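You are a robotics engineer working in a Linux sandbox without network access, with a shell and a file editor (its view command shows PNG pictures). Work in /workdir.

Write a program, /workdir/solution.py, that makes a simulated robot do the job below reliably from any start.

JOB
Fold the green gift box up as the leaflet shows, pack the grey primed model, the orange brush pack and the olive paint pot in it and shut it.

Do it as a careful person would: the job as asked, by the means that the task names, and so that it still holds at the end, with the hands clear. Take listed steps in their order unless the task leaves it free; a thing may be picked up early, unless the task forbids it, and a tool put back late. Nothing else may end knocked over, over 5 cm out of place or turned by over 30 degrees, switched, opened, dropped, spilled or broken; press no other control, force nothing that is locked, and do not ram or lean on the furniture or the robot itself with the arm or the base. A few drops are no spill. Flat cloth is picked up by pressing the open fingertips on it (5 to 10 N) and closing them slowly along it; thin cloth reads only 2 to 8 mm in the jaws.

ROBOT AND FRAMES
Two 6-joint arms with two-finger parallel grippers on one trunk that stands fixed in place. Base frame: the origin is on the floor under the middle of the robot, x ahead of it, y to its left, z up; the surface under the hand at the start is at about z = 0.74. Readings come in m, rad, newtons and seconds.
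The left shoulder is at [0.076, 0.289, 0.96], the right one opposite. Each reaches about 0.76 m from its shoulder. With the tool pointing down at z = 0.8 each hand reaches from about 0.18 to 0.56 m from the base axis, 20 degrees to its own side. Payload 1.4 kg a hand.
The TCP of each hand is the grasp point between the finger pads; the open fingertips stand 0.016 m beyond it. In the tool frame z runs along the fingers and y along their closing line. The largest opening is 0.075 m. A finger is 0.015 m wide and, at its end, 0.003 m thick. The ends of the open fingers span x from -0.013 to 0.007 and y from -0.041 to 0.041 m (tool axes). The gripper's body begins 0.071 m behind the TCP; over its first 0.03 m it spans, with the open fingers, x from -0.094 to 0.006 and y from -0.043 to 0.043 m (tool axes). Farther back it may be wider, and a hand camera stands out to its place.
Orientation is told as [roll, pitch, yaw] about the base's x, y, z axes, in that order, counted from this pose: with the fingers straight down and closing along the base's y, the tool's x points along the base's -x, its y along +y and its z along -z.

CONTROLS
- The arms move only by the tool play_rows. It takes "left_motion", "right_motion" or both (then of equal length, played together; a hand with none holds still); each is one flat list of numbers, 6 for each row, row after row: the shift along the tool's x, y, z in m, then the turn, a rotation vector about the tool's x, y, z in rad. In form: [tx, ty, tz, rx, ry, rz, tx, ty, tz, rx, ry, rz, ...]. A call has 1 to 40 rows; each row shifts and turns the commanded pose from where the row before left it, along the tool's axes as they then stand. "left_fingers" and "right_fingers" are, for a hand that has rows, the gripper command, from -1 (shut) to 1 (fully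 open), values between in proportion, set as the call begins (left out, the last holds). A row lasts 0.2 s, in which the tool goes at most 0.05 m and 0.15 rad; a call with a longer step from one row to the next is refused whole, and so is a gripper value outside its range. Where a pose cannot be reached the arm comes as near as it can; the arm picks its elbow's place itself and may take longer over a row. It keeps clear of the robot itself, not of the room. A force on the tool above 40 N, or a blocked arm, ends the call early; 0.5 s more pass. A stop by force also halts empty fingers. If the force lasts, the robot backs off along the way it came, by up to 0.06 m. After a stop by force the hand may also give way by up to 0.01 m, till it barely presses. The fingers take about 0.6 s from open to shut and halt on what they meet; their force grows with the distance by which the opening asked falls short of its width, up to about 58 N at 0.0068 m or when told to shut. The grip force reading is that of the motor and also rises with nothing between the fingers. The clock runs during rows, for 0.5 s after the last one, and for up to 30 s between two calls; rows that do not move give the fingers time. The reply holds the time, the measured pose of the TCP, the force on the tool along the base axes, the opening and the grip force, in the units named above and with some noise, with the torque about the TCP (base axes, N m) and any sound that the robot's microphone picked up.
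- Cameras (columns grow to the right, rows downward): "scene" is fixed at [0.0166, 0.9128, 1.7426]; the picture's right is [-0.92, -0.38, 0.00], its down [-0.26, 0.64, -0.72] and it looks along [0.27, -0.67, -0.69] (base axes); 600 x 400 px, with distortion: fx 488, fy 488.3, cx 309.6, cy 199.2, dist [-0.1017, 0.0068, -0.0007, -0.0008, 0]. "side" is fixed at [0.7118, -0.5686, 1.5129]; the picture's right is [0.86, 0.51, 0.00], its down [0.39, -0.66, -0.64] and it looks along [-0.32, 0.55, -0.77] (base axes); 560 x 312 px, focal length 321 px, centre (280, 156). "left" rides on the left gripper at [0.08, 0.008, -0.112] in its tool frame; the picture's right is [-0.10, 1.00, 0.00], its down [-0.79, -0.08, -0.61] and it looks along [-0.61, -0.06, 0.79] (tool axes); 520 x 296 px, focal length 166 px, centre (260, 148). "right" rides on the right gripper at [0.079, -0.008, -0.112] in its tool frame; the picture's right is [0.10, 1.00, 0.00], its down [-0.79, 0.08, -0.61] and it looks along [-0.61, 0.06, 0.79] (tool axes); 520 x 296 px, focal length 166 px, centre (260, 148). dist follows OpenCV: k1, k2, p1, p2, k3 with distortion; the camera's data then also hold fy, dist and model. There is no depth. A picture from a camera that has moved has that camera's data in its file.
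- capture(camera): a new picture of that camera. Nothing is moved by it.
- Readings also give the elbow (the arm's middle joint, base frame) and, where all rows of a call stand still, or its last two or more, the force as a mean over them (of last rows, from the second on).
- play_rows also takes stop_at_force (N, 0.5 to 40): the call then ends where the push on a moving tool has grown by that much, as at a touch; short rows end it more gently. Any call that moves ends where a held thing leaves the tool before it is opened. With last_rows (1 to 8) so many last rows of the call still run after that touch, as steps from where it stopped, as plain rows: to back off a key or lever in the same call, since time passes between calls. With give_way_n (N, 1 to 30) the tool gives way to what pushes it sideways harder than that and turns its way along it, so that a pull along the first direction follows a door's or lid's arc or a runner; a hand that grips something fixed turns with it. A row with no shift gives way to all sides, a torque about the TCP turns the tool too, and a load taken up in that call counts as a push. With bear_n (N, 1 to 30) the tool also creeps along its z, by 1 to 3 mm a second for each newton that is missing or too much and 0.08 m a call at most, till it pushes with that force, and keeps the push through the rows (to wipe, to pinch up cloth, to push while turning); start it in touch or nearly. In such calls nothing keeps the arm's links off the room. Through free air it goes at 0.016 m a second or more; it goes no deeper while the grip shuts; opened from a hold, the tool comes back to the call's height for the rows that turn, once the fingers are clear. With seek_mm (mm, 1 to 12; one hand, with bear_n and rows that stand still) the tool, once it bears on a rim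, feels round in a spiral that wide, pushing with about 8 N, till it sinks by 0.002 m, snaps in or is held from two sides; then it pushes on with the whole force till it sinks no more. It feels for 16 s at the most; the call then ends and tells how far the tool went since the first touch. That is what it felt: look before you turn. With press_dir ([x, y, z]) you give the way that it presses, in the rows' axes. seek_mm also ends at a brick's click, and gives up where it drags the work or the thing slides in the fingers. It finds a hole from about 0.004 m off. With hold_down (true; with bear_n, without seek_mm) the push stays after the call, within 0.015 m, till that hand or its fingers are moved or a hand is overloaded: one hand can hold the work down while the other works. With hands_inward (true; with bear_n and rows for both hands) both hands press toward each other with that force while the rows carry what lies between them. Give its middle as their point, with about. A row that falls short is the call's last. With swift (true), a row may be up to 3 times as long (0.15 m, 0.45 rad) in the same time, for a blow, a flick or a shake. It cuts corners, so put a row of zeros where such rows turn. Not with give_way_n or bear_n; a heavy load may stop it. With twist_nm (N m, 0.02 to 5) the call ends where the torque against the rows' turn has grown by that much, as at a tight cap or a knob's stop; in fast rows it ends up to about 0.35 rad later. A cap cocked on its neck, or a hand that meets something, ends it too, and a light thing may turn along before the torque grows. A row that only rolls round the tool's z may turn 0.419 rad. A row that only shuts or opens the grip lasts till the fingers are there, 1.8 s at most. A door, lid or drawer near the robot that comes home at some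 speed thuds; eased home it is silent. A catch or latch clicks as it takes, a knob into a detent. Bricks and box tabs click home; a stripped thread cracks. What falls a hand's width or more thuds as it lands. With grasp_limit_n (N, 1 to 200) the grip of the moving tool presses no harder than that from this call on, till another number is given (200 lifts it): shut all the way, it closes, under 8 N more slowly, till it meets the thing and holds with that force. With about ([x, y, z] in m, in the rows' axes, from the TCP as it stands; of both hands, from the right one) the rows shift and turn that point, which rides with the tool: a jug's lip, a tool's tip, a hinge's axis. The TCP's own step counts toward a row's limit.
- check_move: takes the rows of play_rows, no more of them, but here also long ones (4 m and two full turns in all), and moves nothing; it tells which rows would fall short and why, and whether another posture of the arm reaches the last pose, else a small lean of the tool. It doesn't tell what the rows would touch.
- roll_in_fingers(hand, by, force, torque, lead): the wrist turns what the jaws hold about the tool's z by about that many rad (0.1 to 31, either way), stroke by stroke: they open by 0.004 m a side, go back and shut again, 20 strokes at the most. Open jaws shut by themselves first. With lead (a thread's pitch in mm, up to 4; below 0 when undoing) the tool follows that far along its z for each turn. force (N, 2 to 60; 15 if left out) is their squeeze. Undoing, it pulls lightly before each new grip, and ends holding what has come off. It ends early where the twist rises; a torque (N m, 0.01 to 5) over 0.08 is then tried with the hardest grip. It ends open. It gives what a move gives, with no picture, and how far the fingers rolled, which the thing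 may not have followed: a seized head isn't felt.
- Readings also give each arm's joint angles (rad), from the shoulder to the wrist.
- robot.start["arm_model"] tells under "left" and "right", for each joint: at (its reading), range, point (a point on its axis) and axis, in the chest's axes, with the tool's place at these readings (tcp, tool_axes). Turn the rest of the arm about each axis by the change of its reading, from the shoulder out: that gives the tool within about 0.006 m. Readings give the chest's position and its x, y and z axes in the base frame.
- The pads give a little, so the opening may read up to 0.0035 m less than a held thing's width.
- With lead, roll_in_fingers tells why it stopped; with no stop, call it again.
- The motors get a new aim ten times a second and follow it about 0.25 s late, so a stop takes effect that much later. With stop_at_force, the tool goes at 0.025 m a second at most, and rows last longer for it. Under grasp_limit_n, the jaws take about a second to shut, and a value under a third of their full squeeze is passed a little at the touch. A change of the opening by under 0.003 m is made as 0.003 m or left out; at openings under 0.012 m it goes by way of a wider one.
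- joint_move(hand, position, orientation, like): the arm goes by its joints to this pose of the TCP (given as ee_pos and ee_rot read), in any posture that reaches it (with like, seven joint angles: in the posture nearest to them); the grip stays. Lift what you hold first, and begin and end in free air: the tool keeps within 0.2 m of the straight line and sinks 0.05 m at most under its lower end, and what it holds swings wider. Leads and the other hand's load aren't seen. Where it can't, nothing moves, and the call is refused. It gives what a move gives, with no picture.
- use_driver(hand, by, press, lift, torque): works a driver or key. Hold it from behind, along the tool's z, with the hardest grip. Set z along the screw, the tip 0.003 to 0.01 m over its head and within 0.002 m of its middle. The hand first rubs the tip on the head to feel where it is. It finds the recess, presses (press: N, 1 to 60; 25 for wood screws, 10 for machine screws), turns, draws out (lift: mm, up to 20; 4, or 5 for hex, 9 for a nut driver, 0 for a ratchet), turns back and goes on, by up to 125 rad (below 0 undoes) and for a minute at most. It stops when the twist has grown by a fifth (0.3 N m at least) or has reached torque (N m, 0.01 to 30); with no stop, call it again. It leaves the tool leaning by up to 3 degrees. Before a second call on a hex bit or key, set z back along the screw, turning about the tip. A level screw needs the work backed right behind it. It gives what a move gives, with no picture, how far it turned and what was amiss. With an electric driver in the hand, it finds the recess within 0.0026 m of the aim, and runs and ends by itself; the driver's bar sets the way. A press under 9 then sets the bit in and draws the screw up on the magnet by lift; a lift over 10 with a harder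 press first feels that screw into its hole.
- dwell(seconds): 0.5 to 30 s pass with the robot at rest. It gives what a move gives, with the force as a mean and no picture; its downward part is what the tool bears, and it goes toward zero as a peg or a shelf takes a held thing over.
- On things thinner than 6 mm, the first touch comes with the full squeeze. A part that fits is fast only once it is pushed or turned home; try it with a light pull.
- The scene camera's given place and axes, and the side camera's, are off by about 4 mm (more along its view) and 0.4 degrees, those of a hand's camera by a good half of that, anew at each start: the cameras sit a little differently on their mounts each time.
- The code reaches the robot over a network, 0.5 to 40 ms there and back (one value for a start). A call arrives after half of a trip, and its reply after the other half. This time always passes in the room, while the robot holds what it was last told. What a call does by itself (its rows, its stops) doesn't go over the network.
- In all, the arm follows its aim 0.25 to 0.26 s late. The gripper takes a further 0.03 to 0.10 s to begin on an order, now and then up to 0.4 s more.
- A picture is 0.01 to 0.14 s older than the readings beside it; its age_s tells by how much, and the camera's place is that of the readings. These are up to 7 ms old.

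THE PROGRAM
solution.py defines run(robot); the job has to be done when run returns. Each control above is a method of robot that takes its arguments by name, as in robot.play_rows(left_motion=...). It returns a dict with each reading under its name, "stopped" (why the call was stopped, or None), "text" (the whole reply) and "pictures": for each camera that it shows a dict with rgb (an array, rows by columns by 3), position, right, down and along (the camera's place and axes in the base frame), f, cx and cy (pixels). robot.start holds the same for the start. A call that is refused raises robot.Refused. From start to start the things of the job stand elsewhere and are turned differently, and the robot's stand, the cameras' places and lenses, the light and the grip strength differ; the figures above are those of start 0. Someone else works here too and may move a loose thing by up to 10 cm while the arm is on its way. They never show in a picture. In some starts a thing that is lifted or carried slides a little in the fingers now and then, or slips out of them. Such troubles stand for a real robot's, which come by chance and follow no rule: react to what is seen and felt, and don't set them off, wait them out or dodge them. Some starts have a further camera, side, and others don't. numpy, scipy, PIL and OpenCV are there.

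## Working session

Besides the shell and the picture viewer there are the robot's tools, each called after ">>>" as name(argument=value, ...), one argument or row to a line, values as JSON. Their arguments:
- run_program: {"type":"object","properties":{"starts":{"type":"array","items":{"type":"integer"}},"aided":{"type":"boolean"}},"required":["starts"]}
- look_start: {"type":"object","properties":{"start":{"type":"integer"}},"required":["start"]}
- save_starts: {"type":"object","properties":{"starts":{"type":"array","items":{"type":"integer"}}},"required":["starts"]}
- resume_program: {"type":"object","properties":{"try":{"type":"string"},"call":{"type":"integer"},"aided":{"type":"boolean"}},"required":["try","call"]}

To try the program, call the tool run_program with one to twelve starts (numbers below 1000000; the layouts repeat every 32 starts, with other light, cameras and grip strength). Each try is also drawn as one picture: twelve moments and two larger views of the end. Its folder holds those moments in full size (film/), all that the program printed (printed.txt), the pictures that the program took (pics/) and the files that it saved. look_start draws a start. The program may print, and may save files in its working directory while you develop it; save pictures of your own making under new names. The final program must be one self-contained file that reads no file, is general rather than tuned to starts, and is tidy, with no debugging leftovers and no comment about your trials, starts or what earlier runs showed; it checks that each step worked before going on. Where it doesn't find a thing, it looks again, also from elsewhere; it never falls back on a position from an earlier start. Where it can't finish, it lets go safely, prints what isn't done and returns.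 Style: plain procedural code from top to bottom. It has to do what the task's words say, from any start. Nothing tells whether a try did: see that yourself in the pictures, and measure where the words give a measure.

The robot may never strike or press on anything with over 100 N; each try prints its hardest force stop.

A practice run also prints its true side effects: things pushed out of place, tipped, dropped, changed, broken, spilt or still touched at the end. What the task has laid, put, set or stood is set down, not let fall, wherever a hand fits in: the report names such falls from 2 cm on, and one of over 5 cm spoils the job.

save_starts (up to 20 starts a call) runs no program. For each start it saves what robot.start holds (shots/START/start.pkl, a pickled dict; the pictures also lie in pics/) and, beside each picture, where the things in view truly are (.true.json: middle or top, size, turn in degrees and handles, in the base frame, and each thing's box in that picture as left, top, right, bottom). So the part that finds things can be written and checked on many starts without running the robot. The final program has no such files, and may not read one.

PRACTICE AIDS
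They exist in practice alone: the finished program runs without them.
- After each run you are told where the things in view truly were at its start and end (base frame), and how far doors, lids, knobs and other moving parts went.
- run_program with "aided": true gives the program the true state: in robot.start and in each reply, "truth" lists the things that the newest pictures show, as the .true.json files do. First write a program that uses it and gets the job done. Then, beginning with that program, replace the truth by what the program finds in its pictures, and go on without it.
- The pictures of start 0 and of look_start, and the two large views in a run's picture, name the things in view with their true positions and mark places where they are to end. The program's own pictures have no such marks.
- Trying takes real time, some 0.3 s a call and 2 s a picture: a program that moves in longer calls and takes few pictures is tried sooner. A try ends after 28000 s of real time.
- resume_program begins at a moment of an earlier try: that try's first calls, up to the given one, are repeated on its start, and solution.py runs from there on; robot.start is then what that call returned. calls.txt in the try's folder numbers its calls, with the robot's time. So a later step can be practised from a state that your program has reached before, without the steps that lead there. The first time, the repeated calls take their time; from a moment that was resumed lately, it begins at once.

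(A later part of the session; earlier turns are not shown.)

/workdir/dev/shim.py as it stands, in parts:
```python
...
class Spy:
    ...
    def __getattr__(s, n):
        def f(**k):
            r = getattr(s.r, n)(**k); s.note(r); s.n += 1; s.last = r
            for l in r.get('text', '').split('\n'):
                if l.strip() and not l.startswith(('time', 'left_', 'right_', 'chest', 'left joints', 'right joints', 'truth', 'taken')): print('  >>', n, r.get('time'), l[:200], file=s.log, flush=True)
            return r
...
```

```bash
cd /workdir; sed -i "s/'truth', 'taken'))/'truth', 'taken', 'stops so far'))/" dev/shim.py; cat src/a_arm.py src/b_card.py
```

```text
"""Folds the green gift box as its leaflet shows, packs the model, the brush pack and the paint pot, and shuts it."""
from types import SimpleNamespace

import cv2
import numpy as np
from scipy import ndimage
from scipy.optimize import least_squares
from scipy.spatial.transform import Rotation

TABLE = 0.74
UP = np.array([0.0, 0.0, 1.0])
DOWNWARD = np.diag([-1.0, 1, -1])
SIDE = {'left': 1.0, 'right': -1.0}
OTHER = {'left': 'right', 'right': 'left'}
NOTHING = np.zeros((0, 4))


class Miss(Exception):
    """An attempt went wrong; the step may be tried again."""


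class GiveUp(Exception):
    """The job cannot be finished."""


# ---------------------------------------------------------------- geometry

def turn(axis, angle):
    angle = np.asarray(angle, float)
    M = np.zeros(angle.shape + (3, 3))
    i, j = (axis + 1) % 3, (axis + 2) % 3
    M[..., axis, axis] = 1
    M[..., i, i] = M[..., j, j] = np.cos(angle)
    M[..., j, i] = np.sin(angle)
    M[..., i, j] = -np.sin(angle)
    return M


def apply(M, v):
    return (M @ np.asarray(v, float)[..., None])[..., 0]


def inverse(M):
    return np.swapaxes(M, -1, -2)


def length(v):
    return np.linalg.norm(v, axis=-1)


def wrap(angle):
    return (angle + np.pi) % (2 * np.pi) - np.pi


def cos(degrees):
    return np.cos(np.radians(degrees))


def sin(degrees):
    return np.sin(np.radians(degrees))


def grid(*lists):
    return [g.ravel() for g in np.meshgrid(*lists, indexing='ij')]


def lying(pose):
    """The axes and the origin of something that lies on the table at (x, y, yaw)."""
    pose = np.asarray(pose, float)
    return turn(2, pose[..., 2]), pose * [1, 1, 0] + TABLE * UP


def carried(points, pose):
    M, origin = lying(pose)
    return np.asarray(points) @ inverse(M) + origin[..., None, :]


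def spheres(points, radius):
    return np.c_[points, np.full(len(points), radius)]


def gap(a, b):
    """Least distance from each set of spheres in a to all spheres in b."""
    a, b = np.float32(a), np.float32(b).reshape(-1, 4)
    square = (a[..., :3] ** 2).sum(-1)[..., None] + (b[:, :3] ** 2).sum(-1) - 2 * a[..., :3] @ b[:, :3].T
    return ((np.sqrt(np.maximum(square, 0)) - b[:, 3]).min(-1, initial=1) - a[..., 3]).min(-1)


# ---------------------------------------------------------------- the arms

LOW = np.array([-2.5, -1.536, -1.536, -1.536, -1.536, -2.059])
HIGH = np.array([2.5, 2.059, 1.483, 1.536, 1.536, 2.059])
STIFFNESS = np.array([80.0, 80, 80, 10, 10, 10])
FRICTION = np.array([0.6, 0.8, 0.8, 0.08, 0.08, 0.08])
FLEX = np.array([0, 0.0008, 0.0012, 0.010, 0.008, 0])
LINK_WEIGHTS = np.array([1.47, 0.98, 0.47, 0.4, 0.5]) * 9.81
WRIST_TO_TCP = np.array([0.1663, 0, -0.044])
WRIST_TO_TOOL = np.array([[0, 0, 1.0], [0, 1, 0], [-1, 0, 0]])
TIP = np.array([-0.0015, 0, 0.016])
# Spheres in the tool frame (mm): x, y, z, radius, and 0 for one sphere, 1 for one on each jaw, 2 for a fixed pair.
HAND_BALLS = np.array([(2, 0, 12, 8, 1), (4, 6, -14, 9, 1), (6, 20, -58, 9, 1), (-35, 12, -25, 12, 1), (-78, 22, -56, 11, 1),
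                       (-19, 40, -88, 10, 2), (-80, 31, -85, 14, 2), (-44, 0, -115, 28, 0), (-43, 0, -156, 33, 0),
                       (8, 0, -133, 10, 0), (42, 0, -124, 10, 0), (90, 0, -123, 15, 0)])
FINGER_BALLS, ARM_BALLS = 8, 7


def shoulder(hand):
    return np.array([0.06, 0.3 * SIDE[hand], 0.96])


def chain(hand, q):
    """TCP position and axes, and each joint's place and axis, for any array of joint angles."""
    R1 = turn(2, q[..., 0])
    R2 = R1 @ turn(1, q[..., 1])
    R3 = R2 @ turn(1, q[..., 2])
    R4 = R3 @ turn(1, q[..., 3])
    R5 = R4 @ turn(2, q[..., 4])
    R6 = R5 @ turn(0, q[..., 5])
    p2 = shoulder(hand) + R1 @ [0.02, 0, 0]
    p3 = p2 + R2 @ [0, 0, 0.264]
    p4 = p3 + R3 @ [0.245, 0, 0.06]
    p5 = p4 + R4 @ [0.074, 0, 0]
    places = np.stack([shoulder(hand) + 0 * p2, p2, p3, p4, p5, p5], -2)
    axes = np.stack([R1[..., 2], R1[..., 1], R1[..., 1], R1[..., 1], R4[..., 2], R6[..., 0]], -2)
    return p5 + R6 @ WRIST_TO_TCP, R6 @ WRIST_TO_TOOL, places, axes, (R3, R4, R5)


def forward(hand, q):
    return chain(hand, q)[:2]


def backward(hand, p, R):
    """Joint angles for a pose of the TCP."""
    R6 = R @ WRIST_TO_TOOL.T
    w = p - R6 @ WRIST_TO_TCP - shoulder(hand)
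    q1 = np.arctan2(w[..., 1], w[..., 0])
    M = turn(2, -q1) @ R6
    q5 = np.arcsin(np.clip(M[..., 1, 0], -1, 1))
    pitch = np.arctan2(-M[..., 2, 0], M[..., 0, 0])
    N = inverse(turn(1, pitch) @ turn(2, q5)) @ M
    x = np.hypot(w[..., 0], w[..., 1]) - 0.02 - 0.074 * np.cos(pitch)
    z = w[..., 2] + 0.074 * np.sin(pitch)
    upper, fore = 0.264, np.hypot(0.245, 0.06)
    bend = np.arccos(np.clip((x * x + z * z - upper ** 2 - fore ** 2) / (2 * upper * fore), -1, 1))
    q2 = np.arctan2(x, z) - np.arctan2(fore * np.sin(bend), upper + fore * np.cos(bend))
    q3 = bend - np.arctan2(0.245, 0.06)
    return np.stack([q1, q2, q3, pitch - q2 - q3, q5, np.arctan2(N[..., 2, 1], N[..., 1, 1])], -1)


def joint_room(q):
    """Distance (rad) to the nearest joint limit or to the stretched elbow."""
    return np.minimum(np.minimum(q - LOW, HIGH - q).min(-1), 0.5 * (q[..., 2] + 1.1))


def sag(R, places, axes):
    """Angles by which the joints give under the arm's own weight, unseen by the motors."""
    centres = np.concatenate([(places[..., 1:4, :] + places[..., 2:5, :]) / 2,
                              places[..., 4:5, :] + R[..., None, :, 2] * np.array([[0.02], [0.085]])], -2)
    borne = np.triu(np.ones((6, 5)), -1) * LINK_WEIGHTS
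    lever = borne @ centres - borne.sum(1)[:, None] * places
    return FLEX * (lever[..., 0] * axes[..., 1] - lever[..., 1] * axes[..., 0])


def aim(S, hand, point, R, tip, force):
    """Joint readings that put the tool's point tip at point, and the command that makes it push with force there."""
    q = backward(hand, point - apply(R, tip), R)
    _, R, places, axes, _ = chain(hand, q)
    torque = apply(np.cross(axes, point[..., None, :] - places), force)
    rest = q - S.offset[hand] - sag(R, places, axes) + FLEX * torque
    return rest, rest + torque / STIFFNESS


def read_pose(S, hand):
    roll, pitch, yaw = S.reply[hand + '_ee_rot']
    return np.array(S.reply[hand + '_ee_pos']), turn(2, yaw) @ turn(1, pitch) @ turn(0, roll) @ DOWNWARD


def read_joints(S, hand):
    return backward(hand, *read_pose(S, hand))


def bent_joints(S, hand, q):
    """The joint readings q with what weight and load add to them, but without the joints' own offsets."""
    return q + sag(*chain(hand, q)[1:4]) - FLEX * STIFFNESS * (S.command[hand] - q)


def felt(S, hand, tip=TIP):
    """Where the tool's point tip is, and the force it pushes with, from how far the joints lag."""
    p, R, places, axes, _ = chain(hand, bent_joints(S, hand, read_joints(S, hand)) + S.offset[hand])
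    levers = np.cross(axes, p + R @ tip - places) / FRICTION[:, None]
    return p + R @ tip, np.linalg.lstsq(levers, STIFFNESS * (S.command[hand] - read_joints(S, hand)) / FRICTION, rcond=None)[0]


def width(S, hand):
    return S.reply[hand + '_gripper_width']


def balls(hand, q, opening):
    """The hand and the forearm as spheres: rows of x, y, z, radius."""
    p, R, P, _, (R3, R4, R5) = chain(hand, q)
    groups = [(p, R, [(x, s * (y + 500 * opening * (kind == 1)), z, r) for x, y, z, r, kind in HAND_BALLS for s in (1, -1)[:1 + (kind > 0)]]),
              (P[..., 4, :], R5, [(0, 0, -5, 30), (0, 0, 68, 36)]), (P[..., 3, :], R4, [(15, 0, 5, 50)]),
              (P[..., 2, :], R3, [(220, 0, 60, 44), (160, 0, 57, 38), (100, 0, 50, 40), (40, 0, 50, 60)])]
    centres = np.concatenate([origin[..., None, :] + np.array(rows)[:, :3] / 1000 @ inverse(M) for origin, M, rows in groups], -2)
    radii = np.array([row[3] / 1000 for _, _, rows in groups for row in rows])
    return np.concatenate([centres, np.broadcast_to(radii[:, None], centres.shape[:-1] + (1,))], -1)


def plate_gap(points):
    """Distance to the plate that carries the two shoulders."""
    d = np.maximum([-0.3, -0.433, 0.797] - points, points - [0.163, 0.433, 0.87])
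    return length(np.maximum(d, 0)) + np.minimum(d.max(-1), 0)


def body_gap(hand, a):
    return np.minimum((plate_gap(a[..., :3]) - a[..., 3]).min(-1), gap(a[..., :-3, :], [0.07, 0.3 * SIDE[hand], 0.93, 0.07]))


def finger_gap(q, opening):
    """How far points, given in the tool frame, are outside the fingers."""
    x, y, z = q[..., 0], np.abs(q[..., 1]) - opening / 2, q[..., 2]
    return np.max([z - 0.016, x + 0.07 * z - 0.0071, (z - x - 0.025) / 1.414, (y + 0.36 * z - 0.0088) / 1.063, -y - (opening == 0), -z - 0.071], 0)


def palm_gap(q):
    """How far points, given in the tool frame, are outside the gripper's body and its camera."""
    body = (np.abs(q - np.float32([-0.044, 0, -0.086])) - np.float32([0.05, 0.043, 0.015])).max(-1)
    return np.min([body] + [length(q - np.float32([x, y, z]) / 1000) - r / 1000 for x, y, z, r, kind in HAND_BALLS if not kind], 0)


# ---------------------------------------------------------------- the card

CARD = 0.0028
# Half of the blank (mm): each panel's parent, a point of its crease with the way outward (degrees), and its outline.
HALF_PANELS = {
    'floor': (None, (0, 0, 0), [(0, -76.6), (91.4, -76.6), (91.4, 76.6), (0, 76.6)]),
    'side': ('floor', (91.4, 0, 0), [(91.4, -74), (139.5, -74), (139.5, 74), (91.4, 74)]),
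    'front ear': ('side', (116, -73.2, -90), [(94, -73.2), (94, -132), (127, -132), (138, -112), (138, -73.2)]),
    'back ear': ('side', (116, 73.2, 90), [(138, 73.2), (138, 111), (127, 131), (94, 131), (94, 73.2)]),
    'front wall': ('floor', (0, -76.6, -90), [(0, -125.7), (91, -125.7), (91, -76.6), (0, -76.6)]),
    'wall top': ('front wall', (0, -125.7, -90), [(0, -132.4), (88, -132.4), (88, -125.7), (0, -125.7)]),
    'inner wall': ('wall top', (0, -132.4, -90),
                   [(0, -178), (33, -178), (34, -181), (66, -181), (67, -178), (85, -178), (88, -132.4), (0, -132.4)]),
    'back wall': ('floor', (0, 76.6, 90), [(0, 76.6), (90, 76.6), (90, 125.6), (0, 125.6)]),
    'lid': ('back wall', (0, 125.6, 90), [(0, 125.6), (87, 125.6), (87, 268.4), (0, 268.4)]),
    'wing': ('lid', (87, 212, 0), [(87, 133), (97, 137), (108, 148), (118, 163), (126, 177), (126, 247), (87, 261)]),
    'flap': ('lid', (0, 268.4, 90), [(0, 268.4), (82, 268.4), (70, 309), (0, 309)])}


def inside(outline, points):
    """How far each point lies inside an outline (m)."""
    return np.array([cv2.pointPolygonTest(np.float32(outline[:, :2] * 1000), (x * 1000, y * 1000), True) for x, y, *_ in points]) / 1000


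def face_points(outline, spacing):
    x, y = grid(*[np.linspace(a, b, int((b - a) / spacing) + 2) for a, b in zip(outline.min(0)[:2], outline.max(0)[:2])])
    points = np.c_[x, y, 0 * x]
    return points[inside(outline, points) > -0.001]


def make_panels():
    """The blank's panels; 'near' and 'far' are as the robot sees them when the lid lies to its left."""
    panels = {}
    for name, (parent, (x, y, outward), half) in HALF_PANELS.items():
        half = np.array(half) / 1000
        for sign, prefix in ((1, 'far '), (-1, 'near ')) if half[0, 0] else ((1, ''),):
            outline = (half * [sign, 1])[::sign] if prefix else np.r_[half[1:-1], half[-2:0:-1] * [-1, 1]]
            outline = np.c_[outline, np.zeros(len(outline))]
            panels[prefix + name] = SimpleNamespace(
                parent=prefix + parent if parent == 'side' else parent, crease=np.array([sign * x, y, 0]) / 1000,
                axes=turn(2, np.radians(outward + 180 * (sign < 0 and outward == 0))), outline=outline,
                fine=face_points(outline, 0.007), coarse=face_points(outline, 0.018))
    return panels


PANELS = make_panels()
HINGES = list(PANELS)[1:]


def frames(box, folds):
    """For each panel, the turn and the shift that carry its points from the flat blank to the room.

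    Besides the creases' angles, folds may hold 'pitch' and 'roll', by which the floor is tipped up on its front or a side crease."""
    M, origin = lying(box)
    pitch, roll = folds.get('pitch', 0), folds.get('roll', 0)
    tipped, foot = turn(0, np.radians(pitch)) @ turn(1, -np.radians(roll)), np.array([-0.0914 * np.sign(roll), -0.078, 0])
    placed = {'floor': (M @ tipped, origin + CARD / 2 * UP + M @ (foot - tipped @ foot))}
    for name in HINGES:
        panel = PANELS[name]
        R, t = placed[panel.parent]
        fold = panel.axes @ turn(1, -np.radians(folds[name])) @ panel.axes.T
        placed[name] = R @ fold, t + R @ (panel.crease - fold @ panel.crease)
    return placed


def card_points(box, folds, kind='coarse', without=()):
    return np.concatenate([getattr(PANELS[name], kind) @ R.T + t for name, (R, t) in frames(box, folds).items() if name not in without])


def standing(points):
    return points[points[:, 2] > TABLE + 0.012]


def crease_frame(box, folds, name, own=False):
    """A point of a panel's crease and the axes (out, along, up) there, on the panel's parent or on the panel itself."""
    panel = PANELS[name]
    M, t = frames(box, folds)[name if own else panel.parent]
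    return M @ panel.crease + t, M @ panel.axes
```

```bash
cd /workdir; cat src/c_eyes.py src/d_plan.py
```

```text
# ---------------------------------------------------------------- seeing the card

def make_rim():
    """Points along all outlines (panel, place, way outward, whether the edge is cut), and a map of the blank in mm."""
    chart, rows = np.full((520, 320), -1, np.int32), []
    for k, panel in enumerate(PANELS.values()):
        cv2.fillPoly(chart, [np.int32((panel.outline[:, :2] * 1000 + [160, 200]) * 16)], k, shift=4)
    for k, (name, panel) in enumerate(PANELS.items()):
        kin = [other.outline for n, other in PANELS.items() if n == panel.parent or other.parent == name]
        for a, b in zip(panel.outline, np.roll(panel.outline, -1, 0)):
            outward = np.cross(b - a, UP) / length(b - a)
            for share in np.arange(0.003, length(b - a) - 0.002, 0.006) / length(b - a):
                point = a + share * (b - a)
                rows.append((k, point, outward, all(inside(outline, [point + 0.0035 * outward])[0] < 0 for outline in kin)))
    return SimpleNamespace(**dict(zip(('panel', 'point', 'outward', 'cut'), map(np.array, zip(*rows))))), chart


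def carries(hinge, name):
    return name is not None and (name == hinge or carries(hinge, PANELS[name].parent))


RIM, CHART = make_rim()
CARRIES = np.array([[carries(hinge, name) for hinge in HINGES] for name in PANELS])


def place_camera(S, view):
    p, R = forward(view.hand, view.joints + S.offset[view.hand])
    shift, axes = S.mount[view.hand]
    view.position, view.axes = p + R @ shift, R @ axes


def take_view(S, hand):
    """A picture of a hand's camera, with the colour cast taken out, and the camera's place."""
    picture, (shift, axes) = S.robot.capture(camera=hand)['pictures'][hand], S.given_mount[hand]
    R = np.c_[picture['right'], picture['down'], picture['along']] @ axes.T
    view = SimpleNamespace(hand=hand, joints=bent_joints(S, hand, backward(hand, picture['position'] - R @ shift, R)), f=picture['f'],
                           centre=np.array([picture['cx'], picture['cy']]) - 0.5, rgb=cv2.GaussianBlur(np.float32(picture['rgb']), (0, 0), 0.6))
    place_camera(S, view)
    if hand not in S.white:
        x, y = grid(np.arange(0.3, 0.55, 0.004), np.arange(-0.3, 0.5, 0.004))
        colours = sample(view.rgb, pixels(view, np.c_[x, y, 0 * x + TABLE]))
        S.white[hand] = np.median(colours[colours.min(1) > 0.75 * np.percentile(colours.min(1), 98)], 0) / 190
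    view.rgb /= S.white[hand]
    red, green, blue = cv2.split(view.rgb)
    dark = np.uint8((view.rgb.max(-1) < 80) & (green - red < 0.1 * green + 3))
    view.excess, view.green = green - red, (green - np.maximum(red, 0.8 * blue)) / (green + 15)
    view.brown = cv2.GaussianBlur(0.62 * red + 0.17 * green - 0.79 * blue, (0, 0), 0.6)
    view.clear = np.float32(1 - cv2.dilate(cv2.erode(dark, np.ones((5, 5))), np.ones((9, 9))))
    return view


def pixels(view, points):
    local = (points - view.position) @ view.axes
    return np.where(local[..., 2:] > 0.02, view.f * local[..., :2] / np.maximum(local[..., 2:], 0.02) + view.centre, -1000)


def rays(view, uv):
    return np.concatenate([(uv - view.centre) / view.f, np.ones(uv.shape[:-1] + (1,))], -1) @ view.axes.T


def sample(image, uv):
    """An image's values at any array of pixel places; 0 outside it."""
    rows = np.float32(uv).reshape(-1, uv.shape[-2], 2)
    values = [cv2.remap(image, part, None, cv2.INTER_LINEAR) for part in np.array_split(rows, len(rows) // 30000 + 1)]
    return np.concatenate(values).reshape(uv.shape[:-1] + image.shape[2:])


def depth_of_card(view, uv, M, t):
    """For each pixel and panel, the depth at which the pixel's ray meets the panel, or infinity."""
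    eye, ray = apply(inverse(M), view.position - t)[:, None], rays(view, uv) @ M
    depth = -eye[..., 2] / np.where(np.abs(ray[..., 2]) < 1e-6, 1e-6, ray[..., 2])
    x, y = np.clip((eye[..., :2] + depth[..., None] * ray[..., :2]) * 1000 + [160.5, 200.5], 0, [319, 519]).astype(int).transpose(2, 0, 1)
    return np.where((CHART[y, x] == np.arange(len(M))[:, None]) & (depth > 0), depth, np.inf).T


def expected_edges(view, placed, among=None):
    """The points of the outlines that should show, with their pixels and the way outward in the picture.

    They show where the green ends against the room, or as a brown line where a cut edge faces up to the light. Crowded points weigh less."""
    M, t = map(np.array, zip(*placed.values()))
    k = np.arange(len(RIM.panel)) if among is None else among
    A, points = M[RIM.panel[k]], apply(M[RIM.panel[k]], RIM.point[k]) + t[RIM.panel[k]]
    outward, sight = apply(A, RIM.outward[k]), (view.position - points) / length(view.position - points)[:, None]
    line = RIM.cut[k] & (outward[:, 2] > 0.45) & ((sight * outward).sum(-1) > 0.3)
    points = points + A[..., 2] * (np.sign((sight * A[..., 2]).sum(-1)) * ~line)[:, None] * CARD / 2
    uv = pixels(view, points)
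    normal = (pixels(view, points + 0.001 * np.cross(A[..., 2], outward)) - uv) @ [[0, 1], [-1, 0]]
    normal /= length(normal)[:, None] + 1e-9
    breadth = ((pixels(view, points + 0.001 * outward) - uv) * normal).sum(-1)
    normal *= np.where(breadth < 0, -1, 1)[:, None]
    here, within, beyond = np.split(depth_of_card(view, np.r_[uv, uv - 3 * normal, uv + 4 * normal], M, t), 3)
    here[np.arange(len(k)), RIM.panel[k]] = np.inf
    seen = (here.min(1) > (points - view.position) @ view.axes[:, 2] - 0.004) & (np.abs(uv - view.centre).max(-1) < 900)
    seen &= line | (within.min(1) < 9) & (beyond.min(1) > 9) & (np.abs(breadth) > 0.08)
    seen &= sample(view.clear, uv[:, None] + normal[:, None] * [[-3], [0], [3]]).min(-1) > 0.9
    crowd = np.maximum(1 - length(uv[seen, None] - uv[seen]) / 3, 0).sum(1)
    return SimpleNamespace(panel=RIM.panel[k][seen], points=points[seen], uv=uv[seen], normal=normal[seen], line=line[seen], weight=1 / crowd)


def edge_offsets(view, edges, reach):
    """How far outward (pixels) of each expected edge the real one lies; nan where there is none."""
    if not len(edges.uv):
        return np.zeros(0)
    s = np.arange(-reach - 3.5, reach + 3.6, 0.5)
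    uv, k, line = edges.uv[:, None] + edges.normal[:, None] * s[:, None], np.arange(6, len(s) - 6), edges.line[:, None]
    excess, green, brown, clear = [sample(image, uv) for image in (view.excess, view.green, view.brown, view.clear)]
    slope = np.where(line, brown[:, k] - (brown[:, k - 6] + brown[:, k + 6]) / 2, excess[:, k - 2] - excess[:, k + 2])
    ends = (green[:, k - 5] > 0.16) & (np.minimum(green[:, k + 2], green[:, k + 5]) < 0.6 * green[:, k - 5])
    strength = np.where(line, (brown[:, k] - np.maximum(brown[:, k - 6], brown[:, k + 6])) / 14, ends * slope / (np.maximum(excess[:, k - 5], 0) + 15))
    peak = (slope[:, 1:-1] >= slope[:, :-2]) & (slope[:, 1:-1] >= slope[:, 2:]) & ((clear[:, k] > 0.9) & (strength > 0.2))[:, 1:-1]
    merit = peak * (np.minimum(strength[:, 1:-1], 0.5) + 1 - 0.6 * np.abs(s[k][1:-1]) / reach)
    row, j = np.arange(len(uv)), merit.argmax(1) + 1
    a, b, c = slope[row, j - 1], slope[row, j], slope[row, j + 1]
    return np.where(merit.max(1) > 0, s[k][j] + 0.25 * (c - a) / np.maximum(2 * b - a - c, 1e-3), np.nan)


def agreement(views, box, folds, reach=1.5, among=None):
    """For each panel, how many of its edge points are found where they should be, and how many should be seen."""
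    found, due, placed = np.zeros(len(PANELS)), np.zeros(len(PANELS)), frames(box, folds)
    for view in views:
        edges = expected_edges(view, placed, among)
        match = np.nan_to_num(np.exp(-(edge_offsets(view, edges, 1.5 * reach) / reach) ** 2 / 2))
        found += np.bincount(edges.panel, edges.weight * match, len(PANELS))
        due += np.bincount(edges.panel, edges.weight, len(PANELS))
    return found, due


def fit_card(views, box, folds, spread, camera_spread, reaches):
    """Fits the box's pose, the creases' angles and small shifts of the cameras to the green edges in the views.

    spread gives how unsure the pose (m, m, rad) and each angle (rad) are, camera_spread a camera's place and turn."""
    count = 3 + len(HINGES)
    prior = np.r_[spread, np.tile(np.repeat(camera_spread, 3), len(views))] ** -2.0
    x, fit = np.zeros(len(prior)), SimpleNamespace()
    for reach in (*reaches, None):
        fit.box, fit.folds = box + x[:3], {**folds, **{name: folds[name] + np.degrees(a) for name, a in zip(HINGES, x[3:])}}
        fit.views = [SimpleNamespace(**{**vars(view), 'position': view.position + d[:3], 'axes': Rotation.from_rotvec(d[3:]).as_matrix() @ view.axes})
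                     for view, d in zip(views, x[count:].reshape(-1, 6))]
        if reach is None:
            fit.found, fit.due = agreement(fit.views, fit.box, fit.folds)
            fit.merit = (1.4 * fit.found - 0.4 * fit.due).sum()
            return fit
        placed, rows = frames(fit.box, fit.folds), []
        pivots = np.array([placed[name][0] @ PANELS[name].crease + placed[name][1] for name in HINGES])
        axes = np.array([-placed[name][0] @ PANELS[name].axes[:, 1] for name in HINGES])
        for k, view in enumerate(fit.views):
            edges = expected_edges(view, placed)
            offset, p = edge_offsets(view, edges, reach), edges.points
            g = ((pixels(view, p[:, None] + 1e-5 * np.eye(3)) - edges.uv[:, None]) * edges.normal[:, None]).sum(-1) / 1e-5
            J = np.zeros((len(p), len(x)))
            J[:, :3] = np.c_[g[:, :2], np.cross(p - lying(fit.box)[1], g)[:, 2]]
            J[:, 3:count] = (np.cross(axes, p[:, None] - pivots) * g[:, None]).sum(-1) * CARRIES[edges.panel]
            J[:, count + 6 * k:count + 6 * k + 6] = -np.c_[g, np.cross(p - view.position, g)]
            rows.append([a[np.isfinite(offset)] for a in (J, offset, edges.weight)])
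        (J, offset, share), change = map(np.concatenate, zip(*rows)), 0 * x
        for scale in np.geomspace(reach, max(reach / 4, 0.6), 4):
            weight = share / (1 + ((offset - J @ change) / scale) ** 2) ** 2 / max(scale, 0.8) ** 2
            fit.information = J.T @ (J * weight[:, None]) + np.diag(prior)
            change = np.linalg.solve(fit.information, J.T @ (weight * offset) - prior * x)
        x = x + change


def search_box(views, folds, middle, spans, spacing):
    """The pose within spans (m, m, rad) of middle at which the card's outline best parts green from not green."""
    origin, rim = np.array([0.0, 0, 0]), np.flatnonzero(RIM.cut)[::3]
    M, t = [np.array(a)[RIM.panel[rim]] for a in zip(*frames(origin, folds).values())]
    points, outward = apply(M, RIM.point[rim]) + t - TABLE * UP, apply(M, RIM.outward[rim])
    for spans, size in ((spans, spacing), (spacing * np.array([1, 1, 6]), spacing / 3)):
        boxes = middle + np.stack(grid(*[np.arange(-span, span + 1e-6, d) for span, d in zip(spans, (size, size, 6 * size))]), 1)
        reach, score = 0.004 + 0.6 * size, 0
        for view in views:
            a, b = [pixels(view, carried(points + d * outward, boxes)) for d in (-reach, reach)]
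            contrast = np.clip(sample(view.green, a) - sample(view.green, b), -0.2, 0.2)
            score = score + ((contrast - 0.03) * sample(view.clear, a) * sample(view.clear, b)).sum(-1)
        middle = boxes[score.argmax()]
    return middle


def fit_folded(S, views, box, folds):
    """Fits the card from a guess, trying other angles for each crease that has been bent."""
    spread = np.r_[0.02, 0.02, 0.1, np.radians([8 if name in S.creased else 0.7 for name in HINGES])]
    fit = max([fit_card(views, box, folds, spread, (0.0015, 0.004), reaches) for reaches in ((14, 10, 7, 5, 3, 2), (5, 4, 3, 2))], key=lambda f: f.merit)
    for k, name in enumerate(HINGES):
        if name in S.creased and fit.found[k + 1] <= 0.8 * fit.due[k + 1]:
            among, angles = np.flatnonzero(CARRIES[RIM.panel, k]), np.arange(-50, 125, 4.0)
            scores = [np.dot([1.4, -0.4], np.sum(agreement(fit.views, fit.box, {**fit.folds, name: angle}, 2.5, among), 1)) for angle in angles]
            if abs(angles[np.argmax(scores)] - fit.folds[name]) > 4 and max(scores) > 3:
                other = fit_card(views, fit.box, {**fit.folds, name: angles[np.argmax(scores)]}, spread, (0.0015, 0.004), (5, 4, 3, 2))
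                fit = other if other.merit > fit.merit + 3 else fit
    return fit


def sight_blank(S, view, box):
    """Where a camera stands against the flat blank, and how sure that is; None if too little of the blank is in view."""
    box = search_box([view], S.folds, box, (0.05, 0.05, 0.15), 0.0125)
    fit = fit_card([view], box, S.folds, np.full(3 + len(HINGES), 1e-5), (0.03, 0.1), (14, 10, 7, 5, 3, 2, 2))
    if fit.found.sum() < max(30, 0.6 * fit.due.sum()):
        return None
    (M, origin), both = lying(box), np.kron(np.eye(2), turn(2, box[2]))
    doubt = both.T @ np.linalg.inv(fit.information)[-6:, -6:] @ both + np.diag(np.repeat([0.0008, 0.003], 3) ** 2)
    return SimpleNamespace(hand=view.hand, joints=view.joints, position=(fit.views[0].position - origin) @ M, axes=M.T @ fit.views[0].axes,
                           weight=np.linalg.cholesky(np.linalg.inv(doubt)).T, box=box)


def calibrate(S, rounds):
    """Finds each arm's joint offsets and camera mount, and the blank's pose, from rounds of sightings between which the blank was moved.

    Gives how badly each sighting of the last round fits."""
    def mount(hand, x):
        return S.given_mount[hand][0] + x[6:9], Rotation.from_rotvec(x[9:]).as_matrix() @ S.given_mount[hand][1]

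    def misfits(x):
        arms, rows = dict(zip(SIDE, x[:24].reshape(2, 12))), []
        for sightings, box in zip(rounds, x[24:].reshape(-1, 3)):
            M, origin = lying(box)
            for seen in sightings:
                (p, R), (shift, axes) = forward(seen.hand, seen.joints + arms[seen.hand][:6]), mount(seen.hand, arms[seen.hand])
                error = np.r_[(p + R @ shift - origin) @ M - seen.position, Rotation.from_matrix(M.T @ R @ axes @ seen.axes.T).as_rotvec()]
                rows.append(seen.weight @ error)
        return np.r_[np.ravel(rows), x[:24] / np.tile([0.035] * 6 + [0.002] * 3 + [0.004] * 3, 2)]

    result = least_squares(misfits, np.r_[np.zeros(24), np.ravel([sightings[0].box for sightings in rounds])], loss='soft_l1', x_scale=0.01)
    for hand, arm in zip(SIDE, result.x[:24].reshape(2, 12)):
        S.offset[hand], S.mount[hand] = arm[:6], mount(hand, arm)
    S.box = result.x[-3:]
    return length(result.fun[:-24].reshape(-1, 6))[-len(rounds[-1]):]


# ---------------------------------------------------------------- planning

GOOD = 0.8
LEANS = range(-36, 37, 12)


def step(out, up, tilt=0, push=(0, 0), finger=0, back=0, along=0, folds=None):
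    """A pose of the hand in axes (out, along, up), with its jaws across the line 'along'.

    out, up: the working point (mm); tilt: of the fingers toward out (degrees); push: out and up (N), and along;
    finger: the working point's place between the fingertips (mm outward); back: a retreat along the fingers (mm);
    folds: the creases that differ from the present ones at this step."""
    return SimpleNamespace(point=np.array([out, 0, up]) / 1000, tilt=tilt, push=np.array([push[0], along, push[1]], float),
                           finger=finger / 1000, back=back / 1000, folds=folds or {})


def polar(angle, radius, tilt=None, **more):
    """A step on a panel that stands at this angle to its parent, by default with the fingers in the panel's plane."""
    return step(radius * cos(angle), radius * sin(angle), angle - 90 if tilt is None else tilt, **more)


def make_ways(S, hands, places, steps, flip, lean, cost, opening, tilt=0.0, low_corner=False):
    """One way through the steps for each flip of the camera's side and lean about the jaws' line.

    places has an origin and axes for each step. With low_corner, the working point is the fingertip's lowest corner."""
    points, turns, tips, forces = [], [], [], []
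    corner = np.clip(np.sin(lean) * flip / 0.1, -1, 1) * 0.0075 * low_corner
    for (origin, axes), s in zip(places, steps):
        turns.append(axes @ turn(1, -np.radians(s.tilt + tilt)) @ turn(0, lean) @ turn(2, -flip * np.pi / 2) @ DOWNWARD)
        points.append(origin + apply(axes, s.point) - s.back * turns[-1][..., 2])
        tips.append(TIP + np.c_[-corner, flip * s.finger, 0 * corner])
        forces.append(apply(axes, s.push) + 0 * points[-1])
    states = [{**S.folds, **s.folds} for s in steps]
    return SimpleNamespace(hands=hands, box=S.box, poses=[np.stack(a, 1) for a in (points, turns, tips, forces)], opening=opening,
                           cost=cost + 0 * lean, room=np.ones(len(lean)), states=states,
                           card=np.concatenate([card_points(S.box, folds, 'outline') for folds in states]))


def keep_off_card(S, ways, part, touched=(), opening=0.0, margin=0.0005, states=None):
    """Marks down the ways in which, at these steps, the fingers meet a panel other than the touched ones or the palm meets any."""
    for k in part:
        point, R, tip = [a[:, k] for a in ways.poses[:3]]
        tcp, R = np.float32(point - apply(R, tip)), np.float32(R)
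        for folds in states or [ways.states[k]]:
            fine, coarse = card_points(S.box, folds, 'fine', touched), standing(card_points(S.box, folds))
            fine = np.float32(standing(fine[gap(spheres(fine, 0)[:, None], spheres(np.unique(point.round(2), axis=0), 0)) < 0.1]))
            fingers = finger_gap((fine - tcp[:, None]) @ R, opening).min(-1, initial=1)
            palm = palm_gap((np.float32(coarse) - tcp[:, None]) @ R).min(-1, initial=1)
            ways.room = np.minimum(ways.room, (np.minimum(fingers, palm - 0.004) - margin) / 0.003)
    return ways


def crease_ways(S, name, steps, shifts=(0,), leans=LEANS, opening=0.04, hands=SIDE, own=False, flips=(1, -1), best_lean=0):
    """Ways through steps at a panel's crease, shifted along it (mm); the first shift and best_lean are preferred."""
    shift, flip, lean = grid(np.array(shifts) / 1000, flips, np.radians(leans))
    places = [crease_frame(S.box, {**S.folds, **s.folds}, name, own) for s in steps]
    places = [(origin + shift[:, None] * axes[:, 1], axes) for origin, axes in places]
    cost = 0.4 * np.abs(np.abs(lean) - np.radians(best_lean)) + 2 * np.abs(shift - shift[0])
    return make_ways(S, hands, places, steps, flip, lean, cost, opening, low_corner=PANELS[name].parent == 'floor' and not own)


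def hold_ways(S, spots, push, lines=(0, 45, 90, 135), states=None, hands=SIDE, leans=(0, -18, 18, -36, 36)):
    """Ways to pin the card to the table with shut fingers at one of the spots (mm), pushing as given in the box's axes."""
    k, line, flip, lean = grid(np.arange(len(spots)), np.radians(lines), (1, -1), np.radians(leans))
    place = carried(np.c_[spots, np.zeros(len(spots))] / 1000, S.box)[k], turn(2, S.box[2] + line)
    steps = [step(0, 60), step(0, 11), step(0, 3, push=(0, -4)), step(0, 3)]
    ways = make_ways(S, hands, [place] * 4, steps, flip, lean, 0.3 * np.abs(lean), 0.0, low_corner=True)
    ways.poses[3][:, 3] = turn(2, S.box[2]) @ push
    ways.spot = np.array(spots)[k]
    return keep_off_card(S, keep_off_card(S, ways, [0], margin=0.002), [3], margin=0.004, states=states)


def moved(poses, old, new):
    """Poses that ride along as the box goes from old to new; new may have one pose for each step."""
    (A, a), (B, b) = lying(old), lying(new)
    M = B @ A.T
    return [apply(M, poses[0] - a) + b, M @ poses[1], poses[2], apply(M, poses[3])]


def rate(S, hand, poses, opening, room=1.0, things=()):
    """How well the arm can do each row of poses (GOOD is with ease, 0 not at all), and its spheres as it truly stands and as commanded."""
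    points, R, tips, forces = poses
    true = backward(hand, points - apply(R, tips), R)
    backing = np.where((forces[..., 2] < -2.5) & (points[..., 2] < TABLE + 0.07), points[..., 0] - S.edge, 1).min(-1)
    score = np.minimum(np.minimum(room, backing / 0.025), joint_room(true).min(-1) / 0.15 + 0.5)
    k = np.flatnonzero(score > 0)
    joints = np.stack(aim(S, hand, *[a[k] for a in poses]), 1)
    lag = length(np.diff(forward(hand, joints)[0], axis=1)).max((1, 2))
    score[k] = np.min([score[k], joint_room(joints).min((1, 2)) / 0.15, (0.108 - lag) / 0.02], 0)
    joints[:, 0] = true[k]
    shapes, k = balls(hand, joints[score[k] > 0], opening), k[score[k] > 0]
    bulk = shapes[:, 0, :, FINGER_BALLS:]
    over = (bulk[..., 2] - bulk[..., 3]).min((1, 2)) - TABLE
    clear = np.minimum(wall_gap(S, shapes[:, 0]), gap(shapes[:, 0], np.concatenate([NOTHING, *things]))).min(1)
    score[k] = np.min([score[k], (body_gap(hand, shapes).min((1, 2)) - 0.005) / 0.02, (over - 0.008) / 0.012, clear / 0.01], 0)
    return np.minimum(score, GOOD), dict(zip(k, shapes))


def options(S, sets, box, things=()):
    """The ways of these sets that a hand can do with the box at this pose, the best first."""
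    found = []
    for ways in sets:
        poses = moved(ways.poses, ways.box, box)
        for hand in ways.hands:
            score, shapes = rate(S, hand, poses, ways.opening, ways.room, things)
            found += [SimpleNamespace(hand=hand, index=k, box=box, poses=[a[k] for a in poses], opening=ways.opening, shape=shapes[k],
                                      score=score[k], cost=ways.cost[k] / 2, at=None) for k in np.flatnonzero(score > 0)]
    return sorted(found, key=lambda way: way.cost - way.score)


def moved_points(S, points, box):
    M, origin = lying(S.box)
    return carried(np.atleast_2d(points - origin) @ M, box).reshape(np.shape(points))


def card_room(S, points, box):
    """How well points of the card keep off the robot and the furniture, and the card stays on the table, with the box at this pose."""
    points, middle = moved_points(S, points, box), moved_points(S, card_points(S.box, S.folds), box).mean(0)
    return min((plate_gap(points).min() - 0.004) / 0.015, wall_gap(S, spheres(points, 0)) / 0.012, (min(middle[0], box[0]) - S.edge - 0.035) / 0.03)


def job(work, aid=(), meet=(slice(None), [3]), in_line=(0, 1.0)):
    """Sets of ways for the working hand and for the aiding hand.

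    meet: the steps of each at which the hands must keep apart; in_line: an axis of the box, and how far apart along it the hands may push."""
    return SimpleNamespace(work=work, aid=aid, meet=meet, in_line=in_line)


def choose(S, task, box, things=()):
    """The score and the best way, or pair of ways, for a job with the box at this pose."""
    limit = card_room(S, task.work[0].card, box)
    workers = options(S, task.work, box, things) if limit > 0 else []
    if not workers or not task.aid:
        return (min(limit, workers[0].score), workers[:1]) if workers else (0, [])
    helpers, best, top = options(S, task.aid, box, things), (0, []), -0.5
    axis = turn(2, box[2])[:, task.in_line[0]]
    for way in workers[:40]:
        near = [h for h in helpers if h.hand != way.hand and min(way.score, h.score) - way.cost - h.cost > top
                and abs((h.poses[0][-1] - way.poses[0][2]) @ axis) <= task.in_line[1]][:100]
        if near:
            apart = gap(np.array([h.shape[:, task.meet[1]].reshape(-1, 4) for h in near]), way.shape[:, task.meet[0]])
            for helper, space in zip(near, (apart - 0.008) / 0.022):
                score = min(way.score, helper.score, space)
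                if score > 0 and score - way.cost - helper.cost > top:
                    top, best = score - way.cost - helper.cost, (min(score, limit), [way, helper])
    return best
```

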